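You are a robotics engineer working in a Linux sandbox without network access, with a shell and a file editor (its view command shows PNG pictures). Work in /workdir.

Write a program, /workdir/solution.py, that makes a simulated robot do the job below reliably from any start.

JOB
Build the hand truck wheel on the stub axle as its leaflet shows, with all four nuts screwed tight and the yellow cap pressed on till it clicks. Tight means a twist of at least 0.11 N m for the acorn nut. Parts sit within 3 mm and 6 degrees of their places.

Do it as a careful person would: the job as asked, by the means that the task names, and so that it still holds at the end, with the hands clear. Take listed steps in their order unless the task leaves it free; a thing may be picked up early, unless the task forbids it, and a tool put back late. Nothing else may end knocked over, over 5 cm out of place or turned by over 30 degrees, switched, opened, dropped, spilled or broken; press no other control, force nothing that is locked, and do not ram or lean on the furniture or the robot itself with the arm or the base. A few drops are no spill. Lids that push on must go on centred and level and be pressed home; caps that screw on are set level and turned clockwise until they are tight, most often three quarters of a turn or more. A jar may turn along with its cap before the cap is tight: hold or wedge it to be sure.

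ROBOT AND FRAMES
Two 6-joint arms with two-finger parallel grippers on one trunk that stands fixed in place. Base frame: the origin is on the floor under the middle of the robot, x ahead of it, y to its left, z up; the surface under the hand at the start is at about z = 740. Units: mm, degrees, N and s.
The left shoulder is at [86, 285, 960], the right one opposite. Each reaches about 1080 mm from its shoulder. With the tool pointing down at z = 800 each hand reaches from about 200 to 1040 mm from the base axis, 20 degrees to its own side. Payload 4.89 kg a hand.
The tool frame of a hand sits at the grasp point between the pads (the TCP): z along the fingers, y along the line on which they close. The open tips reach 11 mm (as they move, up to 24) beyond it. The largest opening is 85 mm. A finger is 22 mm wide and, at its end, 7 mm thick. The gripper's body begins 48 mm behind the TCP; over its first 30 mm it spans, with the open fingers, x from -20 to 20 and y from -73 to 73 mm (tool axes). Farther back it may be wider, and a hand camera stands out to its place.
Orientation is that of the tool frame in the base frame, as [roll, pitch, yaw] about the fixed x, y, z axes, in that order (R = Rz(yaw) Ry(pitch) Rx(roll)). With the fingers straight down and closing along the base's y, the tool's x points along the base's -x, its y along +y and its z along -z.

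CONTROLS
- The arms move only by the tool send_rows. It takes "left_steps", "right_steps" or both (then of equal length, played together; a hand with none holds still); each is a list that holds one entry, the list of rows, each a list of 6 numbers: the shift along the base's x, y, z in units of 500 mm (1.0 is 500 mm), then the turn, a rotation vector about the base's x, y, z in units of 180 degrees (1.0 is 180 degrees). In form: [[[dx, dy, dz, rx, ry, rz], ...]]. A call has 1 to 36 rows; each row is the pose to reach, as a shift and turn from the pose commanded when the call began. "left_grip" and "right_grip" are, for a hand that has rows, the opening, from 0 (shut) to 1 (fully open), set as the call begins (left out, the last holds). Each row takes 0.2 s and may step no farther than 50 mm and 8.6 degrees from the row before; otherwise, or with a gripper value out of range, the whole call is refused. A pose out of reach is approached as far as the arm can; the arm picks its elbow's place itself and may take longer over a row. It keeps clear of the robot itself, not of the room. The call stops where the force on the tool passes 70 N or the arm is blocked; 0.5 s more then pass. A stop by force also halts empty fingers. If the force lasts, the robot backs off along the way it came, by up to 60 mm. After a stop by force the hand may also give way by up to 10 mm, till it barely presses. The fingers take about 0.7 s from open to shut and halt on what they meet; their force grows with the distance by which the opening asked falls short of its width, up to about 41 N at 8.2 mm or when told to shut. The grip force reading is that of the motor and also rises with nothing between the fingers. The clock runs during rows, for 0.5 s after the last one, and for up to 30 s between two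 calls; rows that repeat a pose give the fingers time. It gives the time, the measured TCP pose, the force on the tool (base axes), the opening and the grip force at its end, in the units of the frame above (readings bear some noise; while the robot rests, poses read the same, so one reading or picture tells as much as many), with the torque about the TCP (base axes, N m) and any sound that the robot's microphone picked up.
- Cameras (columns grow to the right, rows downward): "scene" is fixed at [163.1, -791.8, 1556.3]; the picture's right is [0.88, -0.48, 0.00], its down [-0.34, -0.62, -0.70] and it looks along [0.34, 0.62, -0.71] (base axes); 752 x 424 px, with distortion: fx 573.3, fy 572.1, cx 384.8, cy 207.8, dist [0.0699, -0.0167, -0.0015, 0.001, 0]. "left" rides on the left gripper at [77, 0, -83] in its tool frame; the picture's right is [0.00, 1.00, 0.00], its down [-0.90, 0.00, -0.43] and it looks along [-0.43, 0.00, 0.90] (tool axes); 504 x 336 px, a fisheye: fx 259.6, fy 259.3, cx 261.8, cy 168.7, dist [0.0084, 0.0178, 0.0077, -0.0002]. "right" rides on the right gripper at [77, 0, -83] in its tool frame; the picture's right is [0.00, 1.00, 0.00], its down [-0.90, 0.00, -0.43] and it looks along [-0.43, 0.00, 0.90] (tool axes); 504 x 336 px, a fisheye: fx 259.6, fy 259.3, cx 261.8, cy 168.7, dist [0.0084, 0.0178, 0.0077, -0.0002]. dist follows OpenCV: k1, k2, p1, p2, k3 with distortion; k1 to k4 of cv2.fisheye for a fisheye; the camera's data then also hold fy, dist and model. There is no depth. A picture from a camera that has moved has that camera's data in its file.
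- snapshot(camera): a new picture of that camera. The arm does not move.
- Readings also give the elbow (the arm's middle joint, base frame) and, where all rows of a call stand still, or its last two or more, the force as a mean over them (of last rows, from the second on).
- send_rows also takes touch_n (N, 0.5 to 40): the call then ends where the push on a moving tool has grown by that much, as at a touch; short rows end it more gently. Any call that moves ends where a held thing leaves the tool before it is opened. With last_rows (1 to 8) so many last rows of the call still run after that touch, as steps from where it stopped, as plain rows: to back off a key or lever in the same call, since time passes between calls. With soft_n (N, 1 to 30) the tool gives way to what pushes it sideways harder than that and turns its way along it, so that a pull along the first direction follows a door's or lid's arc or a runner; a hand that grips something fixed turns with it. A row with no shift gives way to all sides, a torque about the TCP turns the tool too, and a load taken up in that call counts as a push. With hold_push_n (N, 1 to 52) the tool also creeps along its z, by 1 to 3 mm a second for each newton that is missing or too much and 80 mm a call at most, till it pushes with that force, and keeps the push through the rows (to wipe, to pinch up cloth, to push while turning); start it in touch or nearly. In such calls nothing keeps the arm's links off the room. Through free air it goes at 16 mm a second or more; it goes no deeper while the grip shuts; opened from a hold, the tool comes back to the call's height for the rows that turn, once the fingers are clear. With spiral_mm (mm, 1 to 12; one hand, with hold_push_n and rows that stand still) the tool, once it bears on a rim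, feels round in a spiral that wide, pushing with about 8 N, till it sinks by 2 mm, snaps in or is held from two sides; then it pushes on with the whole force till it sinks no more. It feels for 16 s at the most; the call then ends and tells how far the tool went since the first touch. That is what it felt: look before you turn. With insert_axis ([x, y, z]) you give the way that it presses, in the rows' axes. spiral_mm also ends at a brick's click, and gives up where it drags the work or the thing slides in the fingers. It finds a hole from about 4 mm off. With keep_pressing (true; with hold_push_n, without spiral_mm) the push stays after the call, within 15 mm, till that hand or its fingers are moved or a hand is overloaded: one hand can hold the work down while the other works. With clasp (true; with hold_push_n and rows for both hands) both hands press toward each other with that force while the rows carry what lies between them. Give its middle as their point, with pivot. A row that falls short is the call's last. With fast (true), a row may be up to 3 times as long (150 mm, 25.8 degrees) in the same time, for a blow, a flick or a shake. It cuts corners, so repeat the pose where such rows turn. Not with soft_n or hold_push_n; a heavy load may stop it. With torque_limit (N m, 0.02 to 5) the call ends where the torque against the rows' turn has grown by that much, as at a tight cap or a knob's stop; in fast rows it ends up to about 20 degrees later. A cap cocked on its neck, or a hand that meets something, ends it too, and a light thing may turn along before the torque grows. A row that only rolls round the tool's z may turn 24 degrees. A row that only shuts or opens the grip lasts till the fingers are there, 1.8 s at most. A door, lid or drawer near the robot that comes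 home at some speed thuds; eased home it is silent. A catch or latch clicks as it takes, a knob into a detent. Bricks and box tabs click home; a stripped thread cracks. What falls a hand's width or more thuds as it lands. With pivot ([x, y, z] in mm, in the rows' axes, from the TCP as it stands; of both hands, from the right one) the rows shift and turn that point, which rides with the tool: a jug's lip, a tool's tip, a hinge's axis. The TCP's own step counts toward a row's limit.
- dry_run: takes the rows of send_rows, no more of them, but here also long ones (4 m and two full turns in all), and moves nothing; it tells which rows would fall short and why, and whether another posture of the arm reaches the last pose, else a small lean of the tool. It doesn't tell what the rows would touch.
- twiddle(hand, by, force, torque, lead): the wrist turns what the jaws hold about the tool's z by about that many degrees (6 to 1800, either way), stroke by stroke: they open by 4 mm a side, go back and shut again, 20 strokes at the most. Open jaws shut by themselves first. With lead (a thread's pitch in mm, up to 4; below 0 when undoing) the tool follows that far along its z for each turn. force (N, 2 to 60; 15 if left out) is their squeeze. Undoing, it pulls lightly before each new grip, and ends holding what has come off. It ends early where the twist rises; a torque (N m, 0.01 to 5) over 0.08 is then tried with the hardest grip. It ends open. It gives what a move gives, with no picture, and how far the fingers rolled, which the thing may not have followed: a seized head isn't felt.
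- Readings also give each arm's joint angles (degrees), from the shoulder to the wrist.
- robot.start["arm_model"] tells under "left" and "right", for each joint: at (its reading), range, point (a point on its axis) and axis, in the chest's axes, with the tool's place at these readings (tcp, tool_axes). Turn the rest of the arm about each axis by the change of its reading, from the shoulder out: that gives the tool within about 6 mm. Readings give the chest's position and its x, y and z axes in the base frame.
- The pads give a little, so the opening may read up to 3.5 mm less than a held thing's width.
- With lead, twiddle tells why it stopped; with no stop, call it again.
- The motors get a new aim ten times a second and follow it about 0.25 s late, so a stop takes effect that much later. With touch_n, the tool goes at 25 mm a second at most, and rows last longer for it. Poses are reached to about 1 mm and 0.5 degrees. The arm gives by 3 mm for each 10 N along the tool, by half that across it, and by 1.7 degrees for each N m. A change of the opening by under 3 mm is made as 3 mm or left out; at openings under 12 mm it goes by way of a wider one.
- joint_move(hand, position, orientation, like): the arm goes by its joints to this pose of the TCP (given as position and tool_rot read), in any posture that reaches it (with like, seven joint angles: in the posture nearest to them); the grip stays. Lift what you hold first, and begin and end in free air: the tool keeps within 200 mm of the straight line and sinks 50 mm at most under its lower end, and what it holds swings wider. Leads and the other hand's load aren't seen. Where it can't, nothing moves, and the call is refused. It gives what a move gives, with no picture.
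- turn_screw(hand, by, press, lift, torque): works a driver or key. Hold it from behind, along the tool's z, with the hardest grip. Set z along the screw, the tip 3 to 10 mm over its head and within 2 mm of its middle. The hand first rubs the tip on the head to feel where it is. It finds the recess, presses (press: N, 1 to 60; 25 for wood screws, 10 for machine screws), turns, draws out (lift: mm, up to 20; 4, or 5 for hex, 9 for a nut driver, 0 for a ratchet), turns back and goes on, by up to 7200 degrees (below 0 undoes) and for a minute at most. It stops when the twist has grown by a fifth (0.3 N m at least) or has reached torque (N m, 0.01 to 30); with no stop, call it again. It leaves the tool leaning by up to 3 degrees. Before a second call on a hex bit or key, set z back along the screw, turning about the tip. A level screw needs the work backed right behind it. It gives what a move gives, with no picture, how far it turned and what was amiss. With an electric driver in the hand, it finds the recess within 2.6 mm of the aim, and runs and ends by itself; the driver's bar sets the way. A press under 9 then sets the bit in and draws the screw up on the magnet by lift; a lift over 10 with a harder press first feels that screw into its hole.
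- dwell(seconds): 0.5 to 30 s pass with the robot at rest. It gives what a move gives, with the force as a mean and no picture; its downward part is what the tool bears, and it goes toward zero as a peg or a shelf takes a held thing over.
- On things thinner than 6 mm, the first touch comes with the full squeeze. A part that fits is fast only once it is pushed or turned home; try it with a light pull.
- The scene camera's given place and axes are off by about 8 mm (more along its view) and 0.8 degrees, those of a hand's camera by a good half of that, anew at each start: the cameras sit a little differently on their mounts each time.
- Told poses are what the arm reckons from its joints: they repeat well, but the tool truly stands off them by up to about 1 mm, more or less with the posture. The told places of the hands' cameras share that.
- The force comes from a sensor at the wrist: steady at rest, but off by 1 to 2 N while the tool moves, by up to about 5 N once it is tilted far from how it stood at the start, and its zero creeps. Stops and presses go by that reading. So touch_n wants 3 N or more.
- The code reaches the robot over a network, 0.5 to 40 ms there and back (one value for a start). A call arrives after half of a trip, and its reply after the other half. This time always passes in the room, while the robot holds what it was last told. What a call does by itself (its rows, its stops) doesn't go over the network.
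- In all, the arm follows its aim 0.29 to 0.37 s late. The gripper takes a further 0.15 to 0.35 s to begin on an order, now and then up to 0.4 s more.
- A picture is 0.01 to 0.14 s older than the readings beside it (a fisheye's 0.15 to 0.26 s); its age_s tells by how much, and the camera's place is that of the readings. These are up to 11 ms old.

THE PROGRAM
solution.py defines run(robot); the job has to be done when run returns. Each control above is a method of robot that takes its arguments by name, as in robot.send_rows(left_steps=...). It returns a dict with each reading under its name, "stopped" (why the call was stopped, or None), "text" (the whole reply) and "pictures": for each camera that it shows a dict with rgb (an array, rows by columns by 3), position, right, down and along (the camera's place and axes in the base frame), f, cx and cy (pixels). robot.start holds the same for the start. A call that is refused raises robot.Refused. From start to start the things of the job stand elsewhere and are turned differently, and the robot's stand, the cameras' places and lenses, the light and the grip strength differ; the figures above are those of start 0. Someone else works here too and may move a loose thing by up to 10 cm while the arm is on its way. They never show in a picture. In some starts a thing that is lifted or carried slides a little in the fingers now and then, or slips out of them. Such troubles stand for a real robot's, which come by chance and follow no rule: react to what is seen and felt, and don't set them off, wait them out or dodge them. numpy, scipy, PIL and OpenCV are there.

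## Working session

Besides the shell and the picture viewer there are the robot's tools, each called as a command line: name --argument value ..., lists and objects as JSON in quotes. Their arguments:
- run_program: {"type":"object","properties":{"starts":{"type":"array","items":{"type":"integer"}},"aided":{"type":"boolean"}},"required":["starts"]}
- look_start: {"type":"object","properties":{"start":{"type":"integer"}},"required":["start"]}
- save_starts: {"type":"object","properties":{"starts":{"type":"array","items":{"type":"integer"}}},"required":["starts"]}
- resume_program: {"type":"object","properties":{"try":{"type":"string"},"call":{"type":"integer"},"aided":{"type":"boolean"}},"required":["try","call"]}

Start 0 reads:
t: 0.0
left_position: [653.3, 398.9, 1034.2]
left_tool_rot: [-180.0, 0.0, -179.9]
left_contact_force: [0.0, 0.0, 0.0]
left_wrist_torque: [0.0, 0.0, 0.0]
left_finger_gap: 85.3
left_grip_force: 0.0
left_joint angles: [-11.0, 13.4, 0.0, 90.9, 104.3, 90.0, -10.9]
left_elbow: [157.7, 432.0, 1373.0]
right_position: [540.2, -149.2, 1059.6]
right_tool_rot: [180.0, 0.0, 180.0]
right_contact_force: [0.0, 0.0, 0.0]
right_wrist_torque: [0.0, 0.0, 0.0]
right_finger_gap: 85.3
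right_grip_force: 0.1
right_joint angles: [15.3, 6.9, 0.0, 94.9, 101.8, 90.0, 15.3]
right_elbow: [107.1, -399.9, 1381.9]
chest position: [-0.0, -0.1, 960.0]
chest axes: [[1.0, 0.0, 0.0], [0.0, 1.0, 0.0], [0.0, 0.0, 1.0]]
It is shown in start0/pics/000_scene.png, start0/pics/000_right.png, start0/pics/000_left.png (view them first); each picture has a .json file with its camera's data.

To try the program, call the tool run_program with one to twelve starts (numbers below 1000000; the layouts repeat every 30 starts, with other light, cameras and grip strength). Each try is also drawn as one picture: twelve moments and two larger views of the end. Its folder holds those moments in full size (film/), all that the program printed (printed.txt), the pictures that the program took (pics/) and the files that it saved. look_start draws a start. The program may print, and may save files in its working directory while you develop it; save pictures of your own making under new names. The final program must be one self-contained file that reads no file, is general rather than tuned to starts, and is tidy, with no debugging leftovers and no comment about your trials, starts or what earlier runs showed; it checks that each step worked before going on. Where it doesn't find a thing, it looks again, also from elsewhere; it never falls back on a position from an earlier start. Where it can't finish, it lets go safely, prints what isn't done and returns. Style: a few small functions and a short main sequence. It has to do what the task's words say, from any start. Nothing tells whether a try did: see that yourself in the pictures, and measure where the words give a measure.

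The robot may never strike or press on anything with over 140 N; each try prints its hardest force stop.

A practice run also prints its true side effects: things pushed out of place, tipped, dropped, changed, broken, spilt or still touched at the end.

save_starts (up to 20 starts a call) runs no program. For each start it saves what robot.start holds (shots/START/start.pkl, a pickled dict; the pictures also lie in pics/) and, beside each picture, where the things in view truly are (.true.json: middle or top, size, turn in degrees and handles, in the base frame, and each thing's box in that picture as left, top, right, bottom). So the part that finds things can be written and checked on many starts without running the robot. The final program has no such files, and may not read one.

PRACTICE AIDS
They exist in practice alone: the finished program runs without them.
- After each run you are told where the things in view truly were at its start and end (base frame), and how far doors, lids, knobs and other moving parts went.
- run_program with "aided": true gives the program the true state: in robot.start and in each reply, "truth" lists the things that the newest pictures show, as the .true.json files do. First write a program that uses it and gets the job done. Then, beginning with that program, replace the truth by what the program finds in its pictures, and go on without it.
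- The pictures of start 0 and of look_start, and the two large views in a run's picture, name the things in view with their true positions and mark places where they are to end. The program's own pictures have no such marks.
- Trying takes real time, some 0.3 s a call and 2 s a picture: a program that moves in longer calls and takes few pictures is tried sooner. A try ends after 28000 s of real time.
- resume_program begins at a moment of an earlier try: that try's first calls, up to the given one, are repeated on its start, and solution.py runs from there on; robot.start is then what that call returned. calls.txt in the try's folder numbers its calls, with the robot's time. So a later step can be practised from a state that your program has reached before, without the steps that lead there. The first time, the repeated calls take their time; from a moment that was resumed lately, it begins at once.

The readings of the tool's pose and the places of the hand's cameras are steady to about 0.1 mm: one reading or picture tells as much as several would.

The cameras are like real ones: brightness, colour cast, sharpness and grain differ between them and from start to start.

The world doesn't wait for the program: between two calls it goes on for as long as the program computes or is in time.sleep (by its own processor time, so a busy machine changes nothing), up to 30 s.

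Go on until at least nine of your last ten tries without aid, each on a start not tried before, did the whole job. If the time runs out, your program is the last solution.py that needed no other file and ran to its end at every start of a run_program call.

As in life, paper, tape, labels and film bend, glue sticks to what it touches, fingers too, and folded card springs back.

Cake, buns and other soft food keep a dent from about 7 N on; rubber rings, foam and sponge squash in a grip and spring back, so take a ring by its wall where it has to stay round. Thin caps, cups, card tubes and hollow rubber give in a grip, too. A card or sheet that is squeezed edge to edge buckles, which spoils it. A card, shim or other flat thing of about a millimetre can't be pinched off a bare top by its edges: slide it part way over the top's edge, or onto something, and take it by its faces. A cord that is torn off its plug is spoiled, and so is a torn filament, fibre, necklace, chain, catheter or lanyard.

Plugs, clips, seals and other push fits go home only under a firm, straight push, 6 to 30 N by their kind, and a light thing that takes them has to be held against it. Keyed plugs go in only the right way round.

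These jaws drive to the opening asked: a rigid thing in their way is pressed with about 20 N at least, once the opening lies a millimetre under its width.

```bash
cd /workdir; ls -laR . | head -50; cat start0/pics/*.json
```

```text
.:
total 16
drwxr-xr-x  4 agent agent 4096 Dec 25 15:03 .
drwxr-xr-x 22 root  root  4096 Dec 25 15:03 ..
drwxr-xr-x  2 agent agent 4096 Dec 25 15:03 pics
drwxr-xr-x  3 agent agent 4096 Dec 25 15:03 start0

./pics:
total 8
drwxr-xr-x 2 agent agent 4096 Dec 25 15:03 .
drwxr-xr-x 4 agent agent 4096 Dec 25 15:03 ..

./start0:
total 12
drwxr-xr-x 3 agent agent 4096 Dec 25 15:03 .
drwxr-xr-x 4 agent agent 4096 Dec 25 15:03 ..
drwxr-xr-x 2 agent agent 4096 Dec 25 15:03 pics

./start0/pics:
total 964
drwxr-xr-x 2 agent agent   4096 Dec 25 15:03 .
drwxr-xr-x 3 agent agent   4096 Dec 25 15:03 ..
-rw-r--r-- 1 agent agent    269 Jan  1  1970 000_left.json
-rw-r--r-- 1 agent agent 214438 Jan  1  1970 000_left.png
-rw-r--r-- 1 agent agent    269 Jan  1  1970 000_right.json
-rw-r--r-- 1 agent agent 264816 Jan  1  1970 000_right.png
-rw-r--r-- 1 agent agent    274 Jan  1  1970 000_scene.json
-rw-r--r-- 1 agent agent 481008 Jan  1  1970 000_scene.png
{"position": [576.8, 398.7, 1116.7], "right": [0.0001, 1.0, 0.0017], "down": [0.9031, -0.0008, 0.4294], "along": [0.4294, 0.0015, -0.9031], "f": 259.6, "cx": 261.8, "cy": 168.7, "fy": 259.3, "dist": [0.0084, 0.0178, 0.0077, -0.0002], "model": "fisheye", "age_s": 0.253}{"position": [463.8, -148.8, 1143.0], "right": [0.0009, 1.0, 0.0015], "down": [0.9028, -0.0013, 0.4302], "along": [0.4302, 0.001, -0.9028], "f": 259.6, "cx": 261.8, "cy": 168.7, "fy": 259.3, "dist": [0.0084, 0.0178, 0.0077, -0.0002], "model": "fisheye", "age_s": 0.197}{"position": [163.1, -791.8, 1556.3], "right": [0.8775, -0.4795, 0.0], "down": [-0.3409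, -0.6239, -0.7032], "along": [0.3372, 0.6171, -0.711], "f": 573.3, "cx": 384.8, "cy": 207.8, "fy": 572.1, "dist": [0.0699, -0.0167, -0.0015, 0.001, 0], "model": "radial", "age_s": 0.085}
```

View /workdir/start0/pics/000_scene.png

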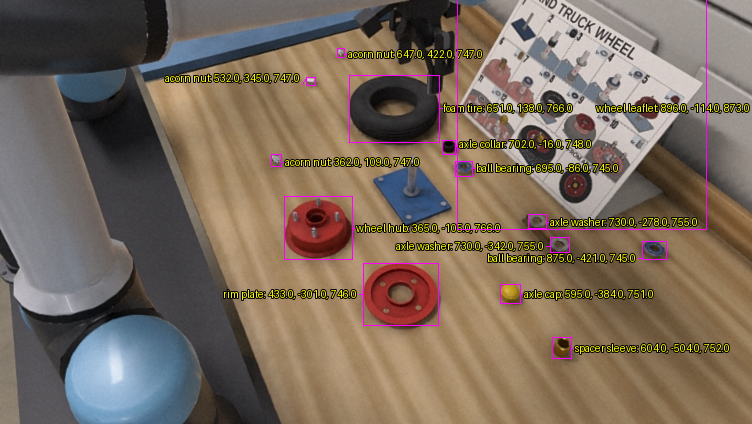

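View /workdir/start0/pics/000_right.png

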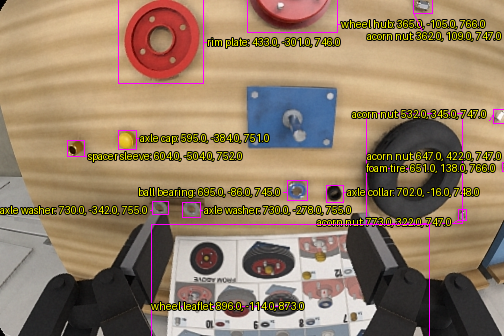

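View /workdir/start0/pics/000_left.png

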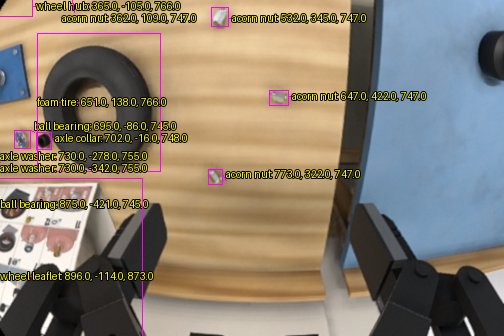

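save_starts --starts '[0,1,2,3,4,5,6,7,8,9,10,11,12,13,14,15,16,17,18,19]'

```text
shots/0: start.pkl, pics/000_scene.true.json, pics/000_right.true.json, pics/000_left.true.json
shots/1: start.pkl, pics/000_scene.true.json, pics/000_right.true.json, pics/000_left.true.json
shots/2: start.pkl, pics/000_scene.true.json, pics/000_right.true.json, pics/000_left.true.json
shots/3: start.pkl, pics/000_scene.true.json, pics/000_right.true.json, pics/000_left.true.json
shots/4: start.pkl, pics/000_scene.true.json, pics/000_right.true.json, pics/000_left.true.json
shots/5: start.pkl, pics/000_scene.true.json, pics/000_right.true.json, pics/000_left.true.json
shots/6: start.pkl, pics/000_scene.true.json, pics/000_right.true.json, pics/000_left.true.json
shots/7: start.pkl, pics/000_scene.true.json, pics/000_right.true.json, pics/000_left.true.json
shots/8: start.pkl, pics/000_scene.true.json, pics/000_right.true.json, pics/000_left.true.json
shots/9: start.pkl, pics/000_scene.true.json, pics/000_right.true.json, pics/000_left.true.json
shots/10: start.pkl, pics/000_scene.true.json, pics/000_right.true.json, pics/000_left.true.json
shots/11: start.pkl, pics/000_scene.true.json, pics/000_right.true.json, pics/000_left.true.json
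shots/12: start.pkl, pics/000_scene.true.json, pics/000_right.true.json, pics/000_left.true.json
shots/13: start.pkl, pics/000_scene.true.json, pics/000_right.true.json, pics/000_left.true.json
shots/14: start.pkl, pics/000_scene.true.json, pics/000_right.true.json, pics/000_left.true.json
shots/15: start.pkl, pics/000_scene.true.json, pics/000_right.true.json, pics/000_left.true.json
shots/16: start.pkl, pics/000_scene.true.json, pics/000_right.true.json, pics/000_left.true.json
shots/17: start.pkl, pics/000_scene.true.json, pics/000_right.true.json, pics/000_left.true.json
shots/18: start.pkl, pics/000_scene.true.json, pics/000_right.true.json, pics/000_left.true.json
shots/19: start.pkl, pics/000_scene.true.json, pics/000_right.true.json, pics/000_left.true.json
```

```bash
cd /workdir; nproc; free -g; python3 -c "
import sys; print(sys.version)
import numpy, scipy, cv2, PIL; print(numpy.__version__, scipy.__version__, cv2.__version__, PIL.__version__)"; pip list 2>/dev/null
```

```text
2
               total        used        free      shared  buff/cache   available
Mem:               3           0           3           0           0           3
Swap:              0           0           0
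3.13.15 (main, Aug  5 2026, 12:25:43) [GCC 15.3.0]
2.3.5 1.16.1 4.12.0 12.3.0
```

save_starts --starts '[20,21,22,23,24,25,26,27,28,29,30,31,32,33,34,35,36,37,38,39]'

```text
shots/20: start.pkl, pics/000_scene.true.json, pics/000_right.true.json, pics/000_left.true.json
shots/21: start.pkl, pics/000_scene.true.json, pics/000_right.true.json, pics/000_left.true.json
shots/22: start.pkl, pics/000_scene.true.json, pics/000_right.true.json, pics/000_left.true.json
shots/23: start.pkl, pics/000_scene.true.json, pics/000_right.true.json, pics/000_left.true.json
shots/24: start.pkl, pics/000_scene.true.json, pics/000_right.true.json, pics/000_left.true.json
shots/25: start.pkl, pics/000_scene.true.json, pics/000_right.true.json, pics/000_left.true.json
shots/26: start.pkl, pics/000_scene.true.json, pics/000_right.true.json, pics/000_left.true.json
shots/27: start.pkl, pics/000_scene.true.json, pics/000_right.true.json, pics/000_left.true.json
shots/28: start.pkl, pics/000_scene.true.json, pics/000_right.true.json, pics/000_left.true.json
shots/29: start.pkl, pics/000_scene.true.json, pics/000_right.true.json, pics/000_left.true.json
shots/30: start.pkl, pics/000_scene.true.json, pics/000_right.true.json, pics/000_left.true.json
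shots/31: start.pkl, pics/000_scene.true.json, pics/000_right.true.json, pics/000_left.true.json
shots/32: start.pkl, pics/000_scene.true.json, pics/000_right.true.json, pics/000_left.true.json
shots/33: start.pkl, pics/000_scene.true.json, pics/000_right.true.json, pics/000_left.true.json
shots/34: start.pkl, pics/000_scene.true.json, pics/000_right.true.json, pics/000_left.true.json
shots/35: start.pkl, pics/000_scene.true.json, pics/000_right.true.json, pics/000_left.true.json
shots/36: start.pkl, pics/000_scene.true.json, pics/000_right.true.json, pics/000_left.true.json
shots/37: start.pkl, pics/000_scene.true.json, pics/000_right.true.json, pics/000_left.true.json
shots/38: start.pkl, pics/000_scene.true.json, pics/000_right.true.json, pics/000_left.true.json
shots/39: start.pkl, pics/000_scene.true.json, pics/000_right.true.json, pics/000_left.true.json
```

```bash
cd /workdir; ls shots/0 shots/0/pics; cat shots/0/pics/000_scene.true.json; echo; python3 -c "
import pickle, numpy as np
d=pickle.load(open('shots/0/start.pkl','rb'))
for k,v in d.items():
    if k=='pictures':
        for c,p in v.items(): print(c,{a:(b if a!='rgb' else b.shape) for a,b in p.items()})
    else: print(k,v)
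"
```

```text
shots/0:
pics
start.pkl

shots/0/pics:
000_left.json
000_left.png
000_left.true.json
000_right.json
000_right.png
000_right.true.json
000_scene.json
000_scene.png
000_scene.true.json
{"time_s": 0.0, "things": [{"name": "axle collar", "centre": [702.0, -16.0, 748.0], "size": [26.0, 26.0, 16.0], "yaw": 174.0, "tilt": 0, "foot_top_z": [740.0, 756.0], "box": [442, 140, 455, 154]}, {"name": "axle washer", "centre": [730.0, -278.0, 755.0], "size": [32.0, 32.0, 3.0], "yaw": -90.0, "tilt": 0, "foot_top_z": [754.0, 757.0], "box": [528, 214, 546, 228]}, {"name": "ball bearing", "centre": [695.0, -86.0, 745.0], "size": [35.0, 35.0, 11.0], "yaw": -16.0, "tilt": 0, "foot_top_z": [740.0, 751.0], "box": [455, 161, 472, 176]}, {"name": "wheel hub", "centre": [365.0, -105.0, 766.0], "size": [124.0, 124.0, 53.0], "yaw": 107.0, "tilt": 0, "foot_top_z": [740.0, 793.0], "box": [284, 196, 352, 259]}, {"name": "spacer sleeve", "centre": [604.0, -504.0, 752.0], "size": [23.0, 23.0, 24.0], "yaw": 86.0, "tilt": 0, "foot_top_z": [740.0, 764.0], "box": [552, 337, 571, 358]}, {"name": "ball bearing", "centre": [875.0, -421.0, 745.0], "size": [35.0, 35.0, 11.0], "yaw": 177.0, "tilt": 0, "foot_top_z": [740.0, 751.0], "box": [642, 241, 666, 259]}, {"name": "foam tire", "centre": [651.0, 138.0, 766.0], "size": [200.0, 200.0, 52.0], "yaw": -107.0, "tilt": 0, "foot_top_z": [740.0, 792.0], "box": [349, 75, 439, 142]}, {"name": "rim plate", "centre": [433.0, -301.0, 746.0], "size": [124.0, 124.0, 12.0], "yaw": 69.0, "tilt": 0, "foot_top_z": [740.0, 752.0], "box": [363, 263, 438, 325]}, {"name": "axle washer", "centre": [730.0, -342.0, 755.0], "size": [32.0, 32.0, 3.0], "yaw": -90.0, "tilt": 0, "foot_top_z": [754.0, 757.0], "box": [550, 237, 569, 252]}, {"name": "acorn nut", "centre": [532.0,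 345.0, 747.0], "size": [17.0, 15.0, 23.0], "yaw": -119.0, "tilt": 90, "foot_top_z": [740.0, 755.0], "box": [306, 77, 315, 85]}, {"name": "acorn nut", "centre": [647.0, 422.0, 747.0], "size": [17.0, 15.0, 23.0], "yaw": -18.0, "tilt": 90, "foot_top_z": [740.0, 755.0], "box": [337, 48, 344, 57]}, {"name": "acorn nut", "centre": [362.0, 109.0, 747.0], "size": [17.0, 15.0, 23.0], "yaw": 2.0, "tilt": 90, "foot_top_z": [740.0, 755.0], "box": [271, 154, 281, 166]}, {"name": "acorn nut", "centre": [773.0, 322.0, 747.0], "size": [17.0, 15.0, 23.0], "yaw": -59.0, "tilt": 90, "foot_top_z": [740.0, 755.0]}, {"name": "axle cap", "centre": [595.0, -384.0, 751.0], "size": [30.0, 30.0, 22.0], "yaw": -178.0, "tilt": 0, "foot_top_z": [740.0, 762.0], "box": [500, 284, 520, 303]}, {"name": "wheel leaflet", "centre": [896.0, -114.0, 873.0], "size": [420.0, 193.0, 265.0], "yaw": -88.0, "tilt": 0, "foot_top_z": [740.0, 1005.0], "box": [457, -16, 706, 229]}]}
stopped None
text t: 0.0
left_position: [653.3, 398.9, 1034.2]
left_tool_rot: [-180.0, 0.0, -179.9]
left_contact_force: [0.0, 0.0, 0.0]
left_wrist_torque: [0.0, 0.0, 0.0]
left_finger_gap: 85.3
left_grip_force: 0.0
left_joint angles: [-11.0, 13.4, 0.0, 90.9, 104.3, 90.0, -10.9]
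left_elbow: [157.7, 432.0, 1373.0]
right_position: [540.2, -149.2, 1059.6]
right_tool_rot: [180.0, 0.0, 180.0]
right_contact_force: [0.0, 0.0, 0.0]
right_wrist_torque: [0.0, 0.0, 0.0]
right_finger_gap: 85.3
right_grip_force: 0.1
right_joint angles: [15.3, 6.9, 0.0, 94.9, 101.8, 90.0, 15.3]
right_elbow: [107.1, -399.9, 1381.9]
chest position: [-0.0, -0.1, 960.0]
chest axes: [[1.0, 0.0, 0.0], [0.0, 1.0, 0.0], [0.0, 0.0, 1.0]]
t 0.0
left_position [653.3, 398.9, 1034.2]
left_tool_rot [-180.0, 0.0, -179.9]
left_contact_force [0.0, 0.0, 0.0]
left_wrist_torque [0.0, 0.0, 0.0]
left_finger_gap 85.3
left_grip_force 0.0
left_joint angles [-11.0, 13.4, 0.0, 90.9, 104.3, 90.0, -10.9]
left_elbow [157.7, 432.0, 1373.0]
right_position [540.2, -149.2, 1059.6]
right_tool_rot [180.0, 0.0, 180.0]
right_contact_force [0.0, 0.0, 0.0]
right_wrist_torque [0.0, 0.0, 0.0]
right_finger_gap 85.3
right_grip_force 0.1
right_joint angles [15.3, 6.9, 0.0, 94.9, 101.8, 90.0, 15.3]
right_elbow [107.1, -399.9, 1381.9]
chest position [-0.0, -0.1, 960.0]
chest axes [[1.0, 0.0, 0.0], [0.0, 1.0, 0.0], [0.0, 0.0, 1.0]]
scene {'position': array([ 163.1, -791.8, 1556.3]), 'right': array([ 0.8775, -0.4795,  0.    ]), 'down': array([-0.3409, -0.6239, -0.7032]), 'along': array([ 0.3372,  0.6171, -0.711 ]), 'f': 573.3, 'cx': 384.8, 'cy': 207.8, 'fy': 572.1, 'dist': array([ 0.0699, -0.0167, -0.0015,  0.001 ,  0.    ]), 'model': 'radial', 'age_s': 0.085, 'rgb': (424, 752, 3)}
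right {'position': array([ 463.8, -148.8, 1143. ]), 'right': array([9.0e-04, 1.0e+00, 1.5e-03]), 'down': array([ 0.9028, -0.0013,  0.4302]), 'along': array([ 0.4302,  0.001 , -0.9028]), 'f': 259.6, 'cx': 261.8, 'cy': 168.7, 'fy': 259.3, 'dist': array([ 0.0084,  0.0178,  0.0077, -0.0002]), 'model': 'fisheye', 'age_s': 0.197, 'rgb': (336, 504, 3)}
left {'position': array([ 576.8,  398.7, 1116.7]), 'right': array([1.0e-04, 1.0e+00, 1.7e-03]), 'down': array([ 9.031e-01, -8.000e-04,  4.294e-01]), 'along': array([ 0.4294,  0.0015, -0.9031]), 'f': 259.6, 'cx': 261.8, 'cy': 168.7, 'fy': 259.3, 'dist': array([ 0.0084,  0.0178,  0.0077, -0.0002]), 'model': 'fisheye', 'age_s': 0.253, 'rgb': (336, 504, 3)}
arm_model {'left': {'at': [-11.0, 13.43, 0.0, 90.91, 104.3, 90.03, -10.95], 'range': [[-170.0, 170.0], [-95.0, 112.0], [0.0, 0.0], [2.0, 164.0], [-66.0, 273.0], [-170.0, 170.0], [-175.0, 175.0]], 'point': [[60.0, 420.0, 0.0], [86.3, 284.5, 0.0], [86.3, 284.5, 0.0], [158.3, 432.0, 413.4], [531.1, 504.5, 316.3], [555.3, 379.8, 316.3], [653.4, 398.9, 216.2]], 'axis': [[0.0, 0.0, -1.0], [-0.1909, 0.9816, 0.0], [0.0, 0.0, 0.0], [-0.1909, 0.9816, 0.0], [0.1909, -0.9816, 0.0], [0.9816, 0.1909, -0.0006], [0.0007, -0.0005, 1.0]], 'slides': [False, False, False, False, False, False, False], 'tcp': [653.3, 399.0, 74.2], 'tool_axes': [[-1.0, -0.001, 0.0007], [-0.001, 1.0, 0.0005], [-0.0007, 0.0005, -1.0]]}, 'right': {'at': [15.35, 6.89, 0.0, 94.89, 101.79, 89.99, 15.33], 'range': [[-170.0, 170.0], [-95.0, 112.0], [0.0, 0.0], [2.0, 164.0], [-66.0, 273.0], [-170.0, 170.0], [-175.0, 175.0]], 'point': [[60.0, -420.0, 0.0], [23.5, -286.9, 0.0], [23.5, -286.9, 0.0], [107.3, -399.8, 421.9], [477.4, -298.2, 341.9], [443.8, -175.7, 341.9], [540.2, -149.3, 241.9]], 'axis': [[0.0, 0.0, 1.0], [-0.2646, 0.9643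, 0.0], [0.0, 0.0, 0.0], [-0.2646, 0.9643, 0.0], [0.2646, -0.9643, 0.0], [-0.9643, -0.2646, -0.0001], [0.0001, 0.0001, -1.0]], 'slides': [False, False, False, False, False, False, False], 'tcp': [540.2, -149.2, 99.8], 'tool_axes': [[-1.0, -0.0002, -0.0001], [-0.0002, 1.0, 0.0001], [0.0001, 0.0001, -1.0]]}}
```

```bash
cd /workdir; mkdir -p dev out; cat > dev/mont.py <<'E'
import pickle, numpy as np, cv2, sys
ims=[]
for s in range(12):
    d=pickle.load(open(f'shots/{s}/start.pkl','rb'))
    ims.append(d['pictures']['scene']['rgb'])
M=np.vstack([np.hstack(ims[i*3:i*3+3]) for i in range(4)])
cv2.imwrite('out/m.png',M[:,:,::-1])
E
python3 dev/mont.py; python3 - <<'E'
import json,glob,pickle
for s in range(30):
    T={}
    for c in ['scene','left','right']:
        for t in json.load(open(f'/workdir/shots/{s}/pics/000_{c}.true.json'))['things']:
            T[(t['name'],tuple(t['centre']))]=t
    d=pickle.load(open(f'/workdir/shots/{s}/start.pkl','rb'))
    print(s,d['left_position'],d['right_position'],d['chest position'],d['pictures']['scene']['position'])
    print('   ','; '.join(f"{k[0].split()[-1]} {int(k[1][0])},{int(k[1][1])},{int(k[1][2])}"+(f" t{t['tilt']}" if t['tilt'] else '')+(f" y{t['yaw']}" if 'leaf' in k[0] else '') for k,t in sorted(T.items())))
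E
```

```text
0 [653.3, 398.9, 1034.2] [540.2, -149.2, 1059.6] [-0.0, -0.1, 960.0] [ 163.1 -791.8 1556.3]
    nut 362,109,747 t90; nut 532,345,747 t90; nut 647,422,747 t90; nut 773,322,747 t90; cap 595,-384,751; collar 702,-16,748; washer 730,-342,755; washer 730,-278,755; bearing 695,-86,745; bearing 875,-421,745; tire 651,138,766; plate 433,-301,746; sleeve 604,-504,752; hub 365,-105,766; leaflet 896,-114,873 y-88.0
1 [673.7, 281.9, 1080.2] [614.5, -271.6, 1063.0] [-0.1, 0.1, 960.0] [  35.3 -845.7 1436.7]
    nut 676,230,747 t90; nut 704,25,747 t90; nut 704,287,747 t90; nut 755,62,747 t90; cap 723,-201,751; collar 442,-138,748; washer 775,-225,755; washer 780,-292,755; bearing 710,-403,745; bearing 735,-91,745; tire 473,216,766; plate 629,-521,746; sleeve 536,-77,752; hub 408,-273,766
2 [621.4, 97.8, 1049.9] [633.2, -391.0, 1047.7] [-0.1, -0.0, 960.0] [ 305.   230.2 1744.8]
    nut 501,94,747 t90; nut 731,181,747 t90; nut 866,84,747 t90; nut 869,225,747 t90; cap 1042,-518,751; collar 599,-277,748; washer 876,-451,755; washer 880,-378,755; bearing 815,-318,745; bearing 956,-500,745; tire 516,-95,766; plate 809,-590,746; sleeve 622,-575,752; hub 607,-406,766
3 [625.4, 322.1, 1087.1] [627.2, -273.9, 1094.5] [0.0, 0.1, 959.9] [-102.  -797.7 1417.7]
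    nut 570,344,747 t90; nut 581,299,747 t90; nut 676,265,747 t90; nut 696,138,747 t90; cap 450,-180,751; collar 358,-427,748; washer 730,-392,755; washer 730,-328,755; bearing 461,-365,745; bearing 703,-226,745; tire 502,134,766; plate 561,-549,746; sleeve 603,-326,752; hub 680,-99,766; leaflet 891,-208,873 y-88.0
4 [549.5, 110.6, 1055.4] [660.8, -364.3, 1101.7] [-0.1, 0.1, 960.1] [ 221.6 -256.7 1826.5]
    nut 550,135,747 t90; nut 680,-95,747 t90; nut 705,121,747 t90; nut 867,113,747 t90; cap 643,-327,751; collar 725,-155,748; washer 780,-442,755; washer 780,-378,755; bearing 681,-414,745; bearing 730,-293,745; tire 454,-20,766; plate 517,-518,746; sleeve 749,-209,752; hub 508,-297,766; leaflet 944,-184,873 y-89.0
5 [647.8, 321.7, 1064.3] [593.9, -284.3, 1050.9] [-0.1, -0.0, 960.0] [   96.1 -1140.7  1804. ]
    nut 386,-14,747 t90; nut 392,325,747 t90; nut 647,333,747 t90; nut 802,297,747 t90; cap 634,-312,751; collar 435,-79,748; washer 728,-334,755; washer 730,-278,755; bearing 735,-145,745; bearing 740,-476,745; tire 584,151,766; plate 477,-564,746; sleeve 528,-426,752; hub 403,-243,766; leaflet 895,-179,873 y-92.0
6 [540.4, 150.6, 1038.6] [631.6, -433.6, 1083.5] [-0.1, -0.1, 960.0] [ 279.   377.5 1744.3]
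    nut 422,-71,747 t90; nut 587,185,747 t90; nut 853,288,747 t90; nut 936,187,747 t90; cap 700,-491,751; collar 738,-163,748; washer 775,-389,755; washer 780,-328,755; bearing 600,-243,745; bearing 794,-562,745; tire 659,17,766; plate 649,-370,746; sleeve 661,-233,752; hub 462,-235,766
7 [653.9, 194.5, 1040.4] [612.8, -289.9, 1065.0] [0.1, -0.1, 960.0] [ 376.7 -945.7 1591.4]
    nut 472,-154,747 t90; nut 482,214,747 t90; nut 611,198,747 t90; nut 726,72,747 t90; cap 694,-54,751; collar 761,27,748; washer 780,-392,755; washer 780,-328,755; bearing 501,-220,745; bearing 725,-444,745; tire 846,286,766; plate 676,-622,746; sleeve 778,-232,752; hub 609,-350,766; leaflet 919,-157,873 y-88.0
8 [513.4, 314.0, 1051.9] [595.6, -264.4, 1111.6] [-0.0, -0.1, 960.0] [  81.5 -812.3 1429.8]
    nut 294,319,747 t90; nut 464,99,747 t90; nut 673,410,747 t90; nut 768,256,747 t90; cap 833,-431,751; collar 849,-296,748; washer 725,-249,755; washer 730,-178,755; bearing 654,-190,745; bearing 655,-57,745; tire 584,239,766; plate 637,-425,746; sleeve 643,-116,752; hub 393,-40,766
9 [540.6, 149.3, 1100.5] [647.0, -268.7, 1090.3] [0.0, 0.2, 959.9] [   99.1 -1129.9  1645.9]
    nut 564,60,747 t90; nut 669,31,747 t90; nut 841,381,747 t90; nut 889,342,747 t90; cap 1015,-389,751; collar 777,-508,748; washer 878,-273,755; washer 880,-342,755; bearing 470,-327,745; bearing 860,-445,745; tire 757,198,766; plate 590,-547,746; sleeve 869,-125,752; hub 744,-304,766
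10 [647.6, 261.6, 1020.3] [528.2, -188.1, 1068.1] [0.1, 0.2, 960.2] [ 368.9   98.2 1808.8]
    nut 536,276,747 t90; nut 696,328,747 t90; nut 725,207,747 t90; nut 729,267,747 t90; cap 951,-356,751; collar 651,-307,748; washer 826,-279,755; washer 830,-342,755; bearing 752,-272,745; bearing 833,-71,745; tire 516,117,766; plate 496,-475,746; sleeve 762,-151,752; hub 523,-240,766
11 [661.6, 348.8, 1052.0] [591.1, -323.4, 1097.1] [0.0, -0.1, 960.1] [ 170.4  328.9 1704. ]
    nut 723,248,747 t90; nut 729,296,747 t90; nut 774,-90,747 t90; nut 788,24,747 t90; cap 884,-488,751; collar 701,-180,748; washer 780,-392,755; washer 780,-328,755; bearing 762,-184,745; bearing 860,-432,745; tire 478,43,766; plate 532,-530,746; sleeve 826,-484,752; hub 507,-300,766
12 [540.8, 147.1, 1082.1] [594.4, -401.3, 1113.5] [-0.1, -0.0, 960.1] [  75.4 -901.  1595.5]
    nut 329,280,747 t90; nut 597,272,747 t90; nut 685,-29,747 t90; nut 768,108,747 t90; cap 439,-292,751; collar 400,-212,748; washer 727,-376,755; washer 728,-447,755; bearing 693,-170,745; bearing 711,-622,745; tire 405,41,766; plate 472,-612,746; sleeve 313,-347,752; hub 588,-401,766; leaflet 872,-266,873 y-88.0
13 [533.3, 172.1, 1079.9] [625.4, -226.8, 1091.1] [-0.2, 0.1, 960.0] [ 156.5 -885.3 1496.5]
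    nut 504,196,747 t90; nut 582,280,747 t90; nut 685,351,747 t90; nut 787,186,747 t90; cap 889,-371,751; collar 453,-417,748; washer 730,-392,755; washer 730,-328,755; bearing 384,-351,745; bearing 747,-577,745; tire 561,26,766; plate 438,-572,746; sleeve 555,-296,752; hub 382,-230,766; leaflet 848,-76,873 y-90.0
14 [598.6, 430.0, 1046.7] [570.3, -180.4, 1051.0] [0.1, 0.0, 960.0] [   73.8 -1127.7  1667.9]
    nut 560,481,747 t90; nut 561,431,747 t90; nut 577,120,747 t90; nut 721,310,747 t90; cap 832,-270,751; collar 314,-98,748; washer 728,-172,755; washer 730,-242,755; bearing 660,-203,745; bearing 737,-101,745; tire 396,179,766; plate 672,-431,746; sleeve 685,99,752; hub 534,-207,766; leaflet 906,15,873 y-90.0
15 [612.6, 250.0, 1051.3] [507.5, -238.0, 1104.8] [-0.0, -0.2, 959.9] [  22.1 -848.  1460. ]
    nut 369,19,747 t90; nut 560,328,747 t90; nut 707,354,747 t90; nut 844,189,747 t90; cap 561,-301,751; collar 870,-475,748; washer 730,-392,755; washer 730,-328,755; bearing 574,-371,745; bearing 636,-255,745; tire 582,131,766; plate 476,-552,746; sleeve 711,-175,752; hub 375,-318,766
16 [584.2, 155.9, 1086.3] [586.9, -265.8, 1029.9] [-0.1, 0.0, 960.0] [ -24.1 1029.4 1421.1]
    nut 533,296,747 t90; nut 715,167,747 t90; nut 731,-74,747 t90; nut 821,168,747 t90; cap 719,-490,751; collar 820,-442,748; washer 726,-322,755; washer 730,-392,755; bearing 597,-566,745; bearing 825,-529,745; tire 504,85,766; plate 573,-451,746; sleeve 641,-292,752; hub 387,-157,766; leaflet 883,-179,873 y-93.0
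17 [661.0, 360.4, 1051.0] [528.5, -187.0, 1091.3] [0.1, -0.1, 960.1] [ 491.1 -752.3 1614.2]
    nut 761,400,747 t90; nut 864,-43,747 t90; nut 911,130,747 t90; nut 982,176,747 t90; cap 1018,-401,751; collar 875,-113,748; washer 879,-335,755; washer 880,-278,755; bearing 695,-409,745; bearing 815,-396,745; tire 685,150,766; plate 584,-430,746; sleeve 771,-244,752; hub 563,-126,766
18 [536.1, 163.7, 1053.1] [520.6, -317.7, 1078.6] [0.1, 0.1, 959.9] [ -42.3 -705.5 1419.6]
    nut 799,284,747 t90; nut 825,121,747 t90; nut 831,-21,747 t90; nut 914,96,747 t90; cap 916,-457,751; collar 745,-462,748; washer 830,-392,755; washer 830,-328,755; bearing 747,-258,745; bearing 807,-193,745; tire 665,84,766; plate 565,-374,746; sleeve 745,-357,752; hub 470,-169,766
19 [601.6, 303.3, 1032.7] [594.6, -230.1, 1091.3] [-0.1, -0.0, 959.9] [  49.2 -868.9 1543.1]
    nut 439,344,747 t90; nut 596,245,747 t90; nut 631,189,747 t90; nut 763,168,747 t90; cap 800,-484,751; collar 656,-37,748; washer 721,-398,753 t49; washer 730,-328,755; bearing 711,-488,745; bearing 743,-630,745; tire 422,45,766; plate 462,-576,746; sleeve 666,-120,752; hub 514,-326,766; leaflet 899,-145,873 y-90.0
20 [599.7, 406.6, 1123.5] [537.7, -158.4, 1124.4] [0.2, 0.0, 960.0] [ 136.9 -829.4 1435.4]
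    nut 679,379,747 t90; nut 730,55,747 t90; nut 772,330,747 t90; nut 784,186,747 t90; cap 872,-370,751; collar 780,-74,748; washer 830,-292,755; washer 830,-228,755; bearing 711,-199,745; bearing 784,-396,745; tire 588,170,766; plate 607,-535,746; sleeve 779,56,752; hub 495,-83,766
21 [497.1, 354.3, 1023.3] [638.2, -214.9, 1070.9] [0.0, 0.1, 960.0] [  30.3 -689.1 1447.1]
    nut 463,354,747 t90; nut 669,95,747 t90; nut 810,268,747 t90; nut 837,195,747 t90; cap 811,-426,751; collar 573,-167,748; washer 827,-243,755; washer 830,-178,755; bearing 556,-112,745; bearing 686,-523,745; tire 651,254,766; plate 626,-330,746; sleeve 766,-28,752; hub 497,16,766
22 [578.0, 284.2, 1125.4] [607.0, -226.2, 1070.0] [0.0, 0.0, 960.0] [   79.5 -1327.4  1926.1]
    nut 700,293,747 t90; nut 732,423,747 t90; nut 812,280,747 t90; nut 877,325,747 t90; cap 776,-60,751; collar 856,-375,748; washer 830,-242,755; washer 830,-178,755; bearing 693,-399,745; bearing 847,3,745; tire 481,238,766; plate 437,-310,746; sleeve 711,-303,752; hub 635,-168,766
23 [591.1, 327.9, 1096.9] [587.3, -172.0, 1064.1] [-0.1, 0.2, 960.0] [  43.7 -720.7 1458. ]
    nut 281,179,747 t90; nut 601,338,747 t90; nut 721,282,747 t90; nut 895,245,747 t90; cap 579,-264,751; collar 410,-101,748; washer 730,-292,755; washer 730,-228,755; bearing 627,-181,745; bearing 777,-441,745; tire 576,199,766; plate 589,-432,746; sleeve 685,-22,752; hub 472,-226,766; leaflet 882,-24,873 y-95.0
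24 [552.6, 93.7, 1058.8] [671.3, -407.7, 1046.3] [-0.0, 0.1, 960.0] [ -15.  -928.1 1424. ]
    nut 377,166,747 t90; nut 490,219,747 t90; nut 539,172,747 t90; nut 738,72,747 t90; cap 678,-240,751; collar 455,-167,748; washer 721,-446,753 t49; washer 730,-378,755; bearing 657,-527,745; bearing 704,-604,745; tire 572,2,766; plate 473,-649,746; sleeve 376,-285,752; hub 523,-446,766; leaflet 889,-200,873 y-90.0
25 [650.6, 446.9, 1029.4] [541.5, -146.0, 1040.7] [0.1, -0.1, 959.8] [  34.7 -683.5 1496.8]
    nut 579,465,747 t90; nut 609,414,747 t90; nut 768,278,747 t90; nut 785,216,747 t90; cap 638,-270,751; collar 842,-342,748; washer 777,-237,755; washer 780,-178,755; bearing 706,-12,745; bearing 797,-457,745; tire 553,208,766; plate 589,-446,746; sleeve 656,-206,752; hub 491,-181,766
26 [500.6, 252.8, 1108.5] [536.3, -163.0, 1035.9] [-0.1, 0.2, 960.0] [ 316.4 -883.8 1571.1]
    nut 676,186,747 t90; nut 728,187,747 t90; nut 857,46,747 t90; nut 892,272,747 t90; cap 746,-578,751; collar 746,6,748; washer 828,-397,755; washer 830,-328,755; bearing 564,-381,745; bearing 783,-480,745; tire 520,78,766; plate 501,-511,746; sleeve 706,-255,752; hub 544,-209,766
27 [594.5, 217.2, 1120.5] [698.9, -327.2, 1019.6] [0.1, 0.1, 959.9] [  68.8  675.9 1495.5]
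    nut 507,383,747 t90; nut 669,459,747 t90; nut 673,173,747 t90; nut 677,40,747 t90; cap 522,-347,751; collar 801,-301,748; washer 730,-292,755; washer 730,-228,755; bearing 550,-251,745; bearing 720,-399,745; tire 454,172,766; plate 390,-420,746; sleeve 702,-141,752; hub 428,-144,766; leaflet 836,42,873 y-89.0
28 [546.7, 124.1, 1113.5] [613.7, -320.0, 1110.1] [0.1, -0.2, 959.8] [-108.9 -870.4 1465.7]
    nut 317,121,747 t90; nut 446,213,747 t90; nut 529,346,747 t90; nut 715,-135,747 t90; cap 676,-241,751; collar 381,-318,748; washer 727,-277,755; washer 730,-342,755; bearing 414,-394,745; bearing 579,-247,745; tire 625,128,766; plate 782,-498,746; sleeve 669,-173,752; hub 422,-198,766
29 [637.7, 220.4, 1081.1] [537.9, -287.3, 1098.0] [0.1, -0.1, 959.9] [ 132.6 -788.2 1510.2]
    nut 565,253,747 t90; nut 647,26,747 t90; nut 808,235,747 t90; nut 858,213,747 t90; cap 922,-376,751; collar 521,-166,748; washer 776,-397,755; washer 780,-328,755; bearing 378,-249,745; bearing 737,-498,745; tire 467,51,766; plate 525,-535,746; sleeve 412,-129,752; hub 599,-324,766
```

View /workdir/out/m.png

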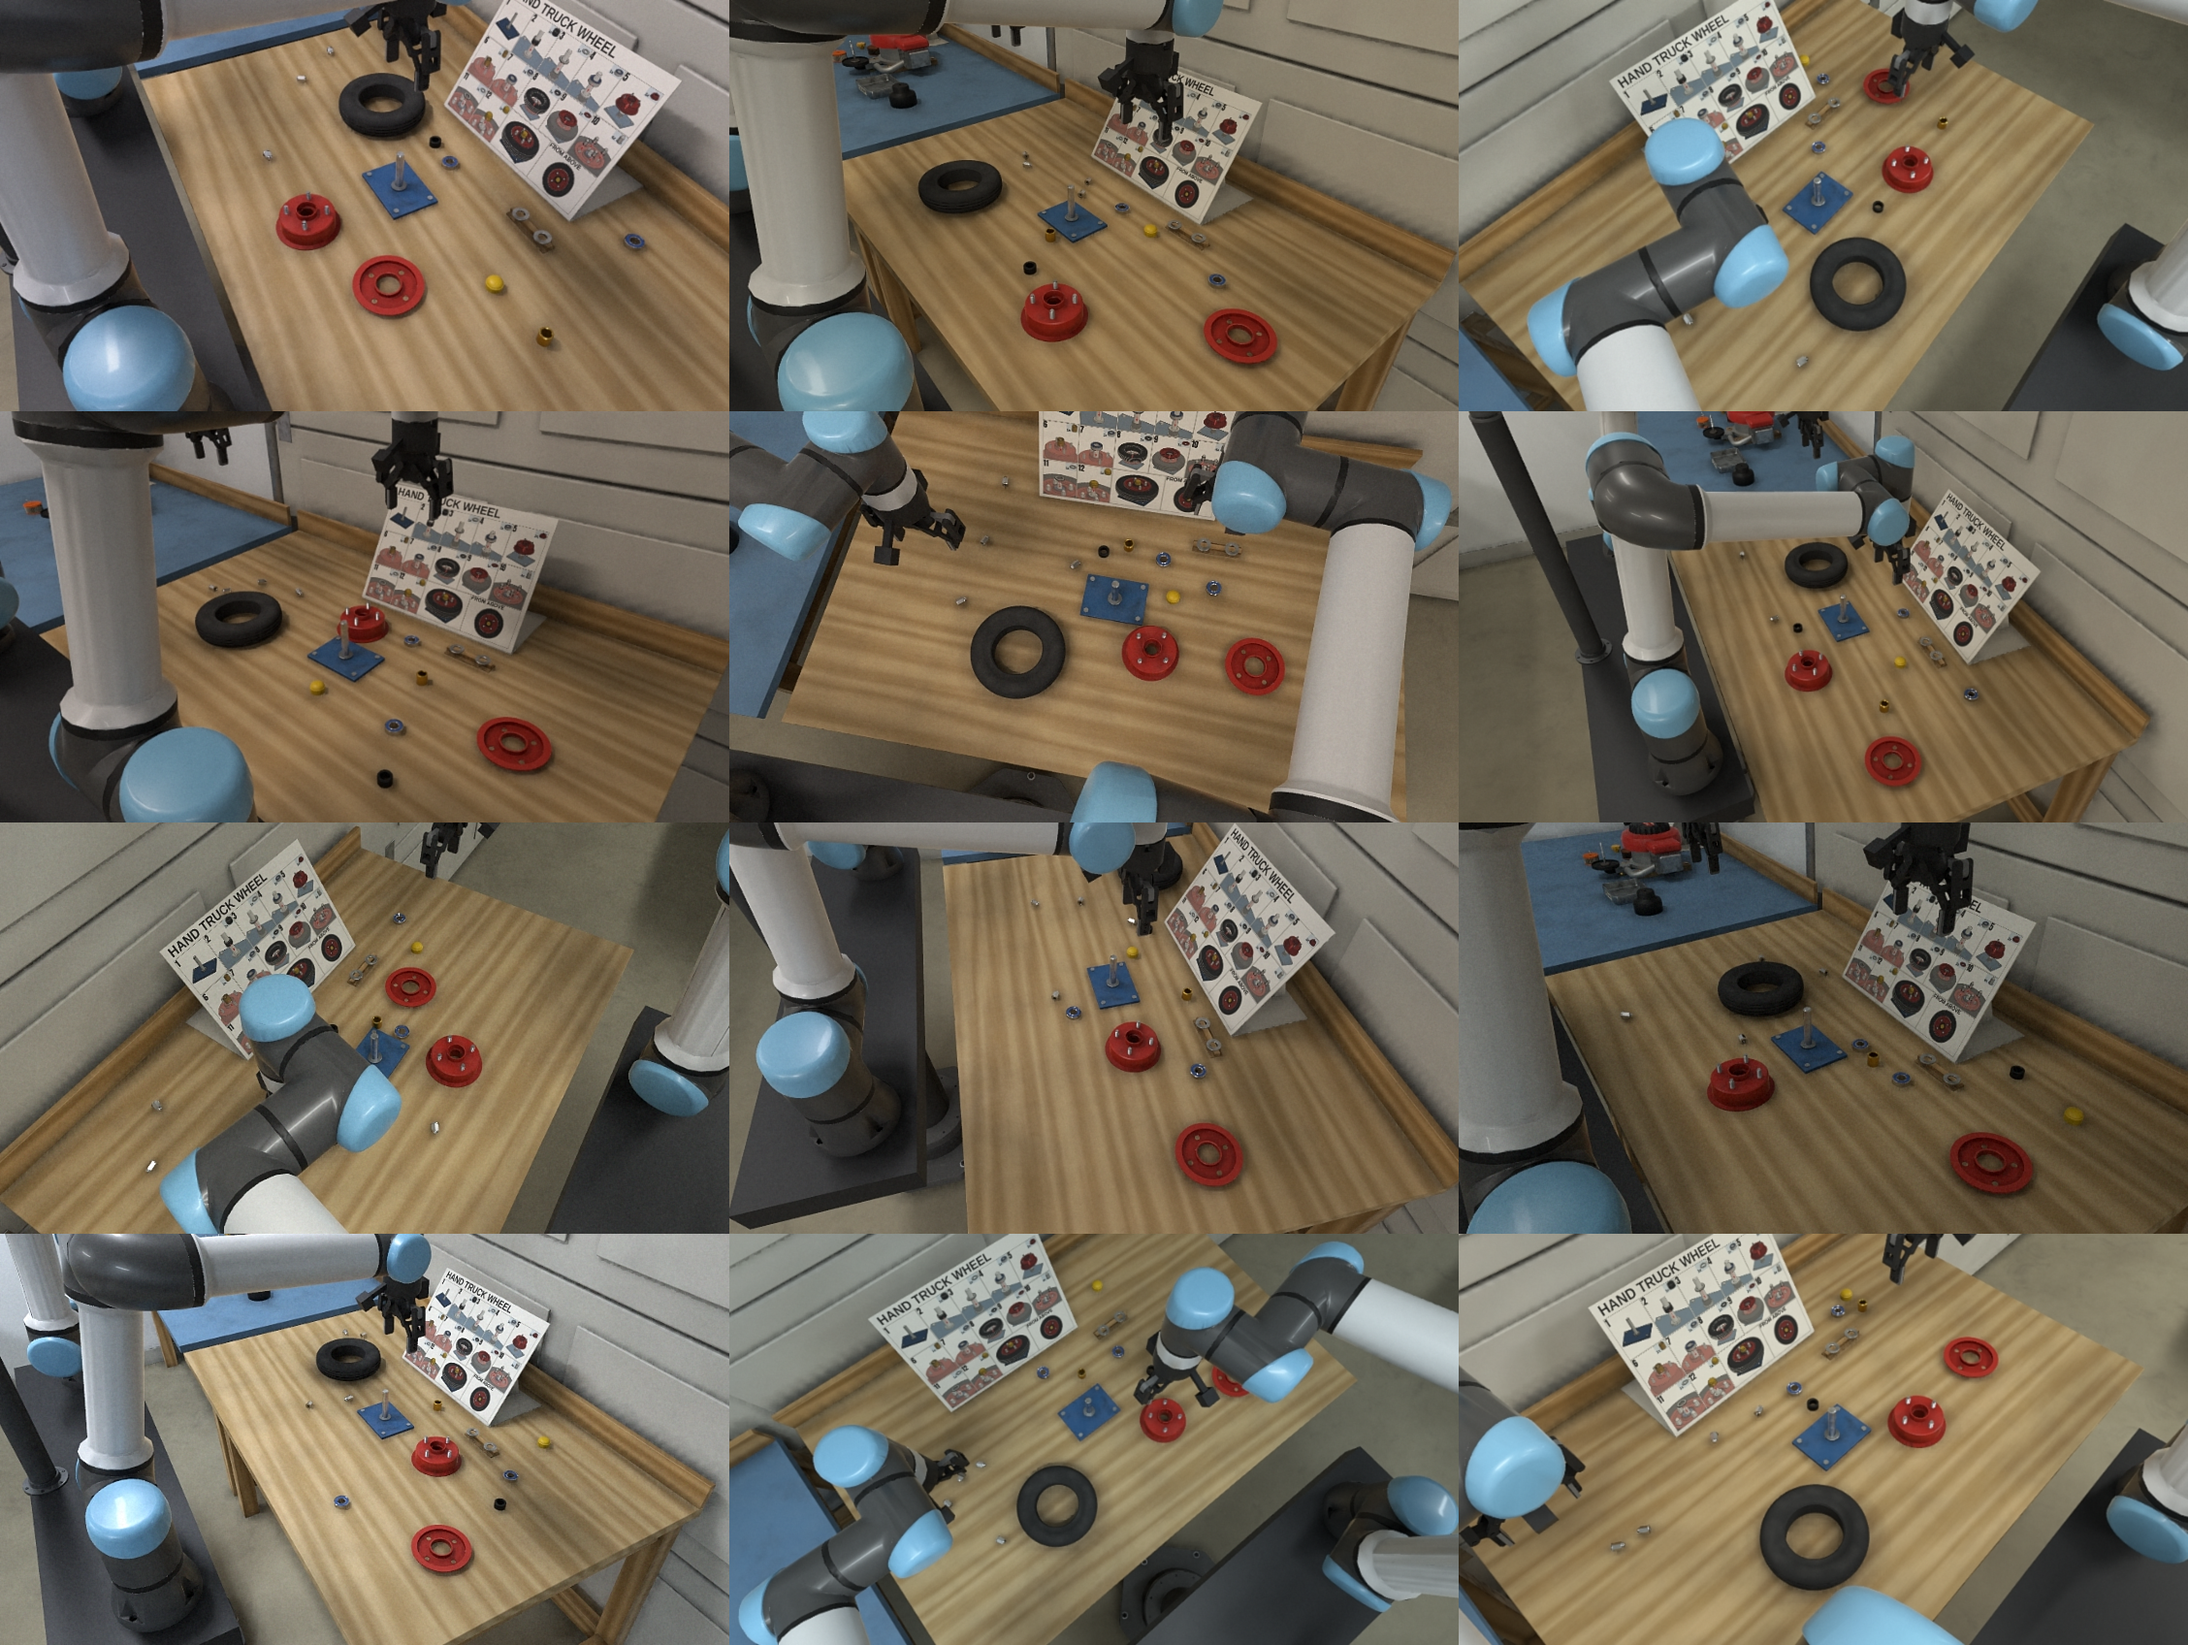

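```bash
cd /workdir; cat > dev/base.py <<'E'
import numpy as np, cv2, pickle, time
from scipy.spatial.transform import Rotation as Rot

def down(yaw=0., lean=0.):
    """tool pointing down, turned by yaw about z, tips leaned forward by lean"""
    return Rot.from_euler('z', yaw, degrees=True) * Rot.from_euler('y', -lean, degrees=True) * Rot.from_euler('y', 180, degrees=True)

class Arm:
    def __init__(s, robot, side):
        s.r, s.side = robot, side
        s.last = robot.start
        s.p = np.array(robot.start[side+'_position'], float)
        s.R = Rot.from_euler('xyz', robot.start[side+'_tool_rot'], degrees=True)
    def meas(s):
        return np.array(s.last[s.side+'_position'], float), Rot.from_euler('xyz', s.last[s.side+'_tool_rot'], degrees=True)
    def go(s, p=None, R=None, grip=None, step=45., hold=0, **kw):
        p = s.p if p is None else np.array(p, float)
        R = s.R if R is None else R
        while True:
            d = p - s.p; w = (R * s.R.inv()).as_rotvec(degrees=True)
            n = max(1, int(np.ceil(max(np.linalg.norm(d)/step, np.linalg.norm(w)/8.))))
            m = min(n, 36-hold)
            rows = [list(np.r_[d*(i+1)/n/500, w*(i+1)/n/180]) for i in range(m)]
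            rows += [rows[-1]]*hold
            a = {s.side+'_steps': [rows]}
            if grip is not None: a[s.side+'_grip'] = min(1, max(0, grip/85.))
            s.last = s.r.send_rows(**a, **kw)
            if s.last['stopped']:
                s.p, s.R = s.meas(); return s.last
            s.p = s.p + d*m/n; s.R = Rot.from_rotvec(w*m/n, degrees=True)*s.R
            if m == n: return s.last
    def cam_to(s, campos, R):
        return s.go(np.array(campos) - R.apply([77,0,-83]), R, hold=1)
    def snap(s, name=None):
        r = s.r.snapshot(camera=s.side)
        p = r['pictures'][s.side]
        if name: pickle.dump((p, {k:v for k,v in r.items() if k not in ('pictures',)}), open(name+'.pkl','wb'))
        return p
E
cat dev/base.py > solution.py; cat >> solution.py <<'E'

def run(robot):
    A = Arm(robot,'right')
    R = down(0, 37.5)
    c = np.array([866,-114,873.]); n = np.array([-0.89,0,0.45]); up=np.array([0.45,0,0.89])
    r=A.cam_to(c+n*330, R); print(r['text'], r.keys(), r['pictures'].keys())
    A.snap('leaf0')
    k=1
    for v in (110, 30,-40):
        for u in (140,50,-50,-140):
            r=A.cam_to(c+n*185+up*v+np.array([0,u,0]), R); print(r['stopped'], r['right_position'])
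            A.snap(f'leaf{k}'); k+=1
    A.go([540,-149,1060], down())
E
```

```text
(no output)
```

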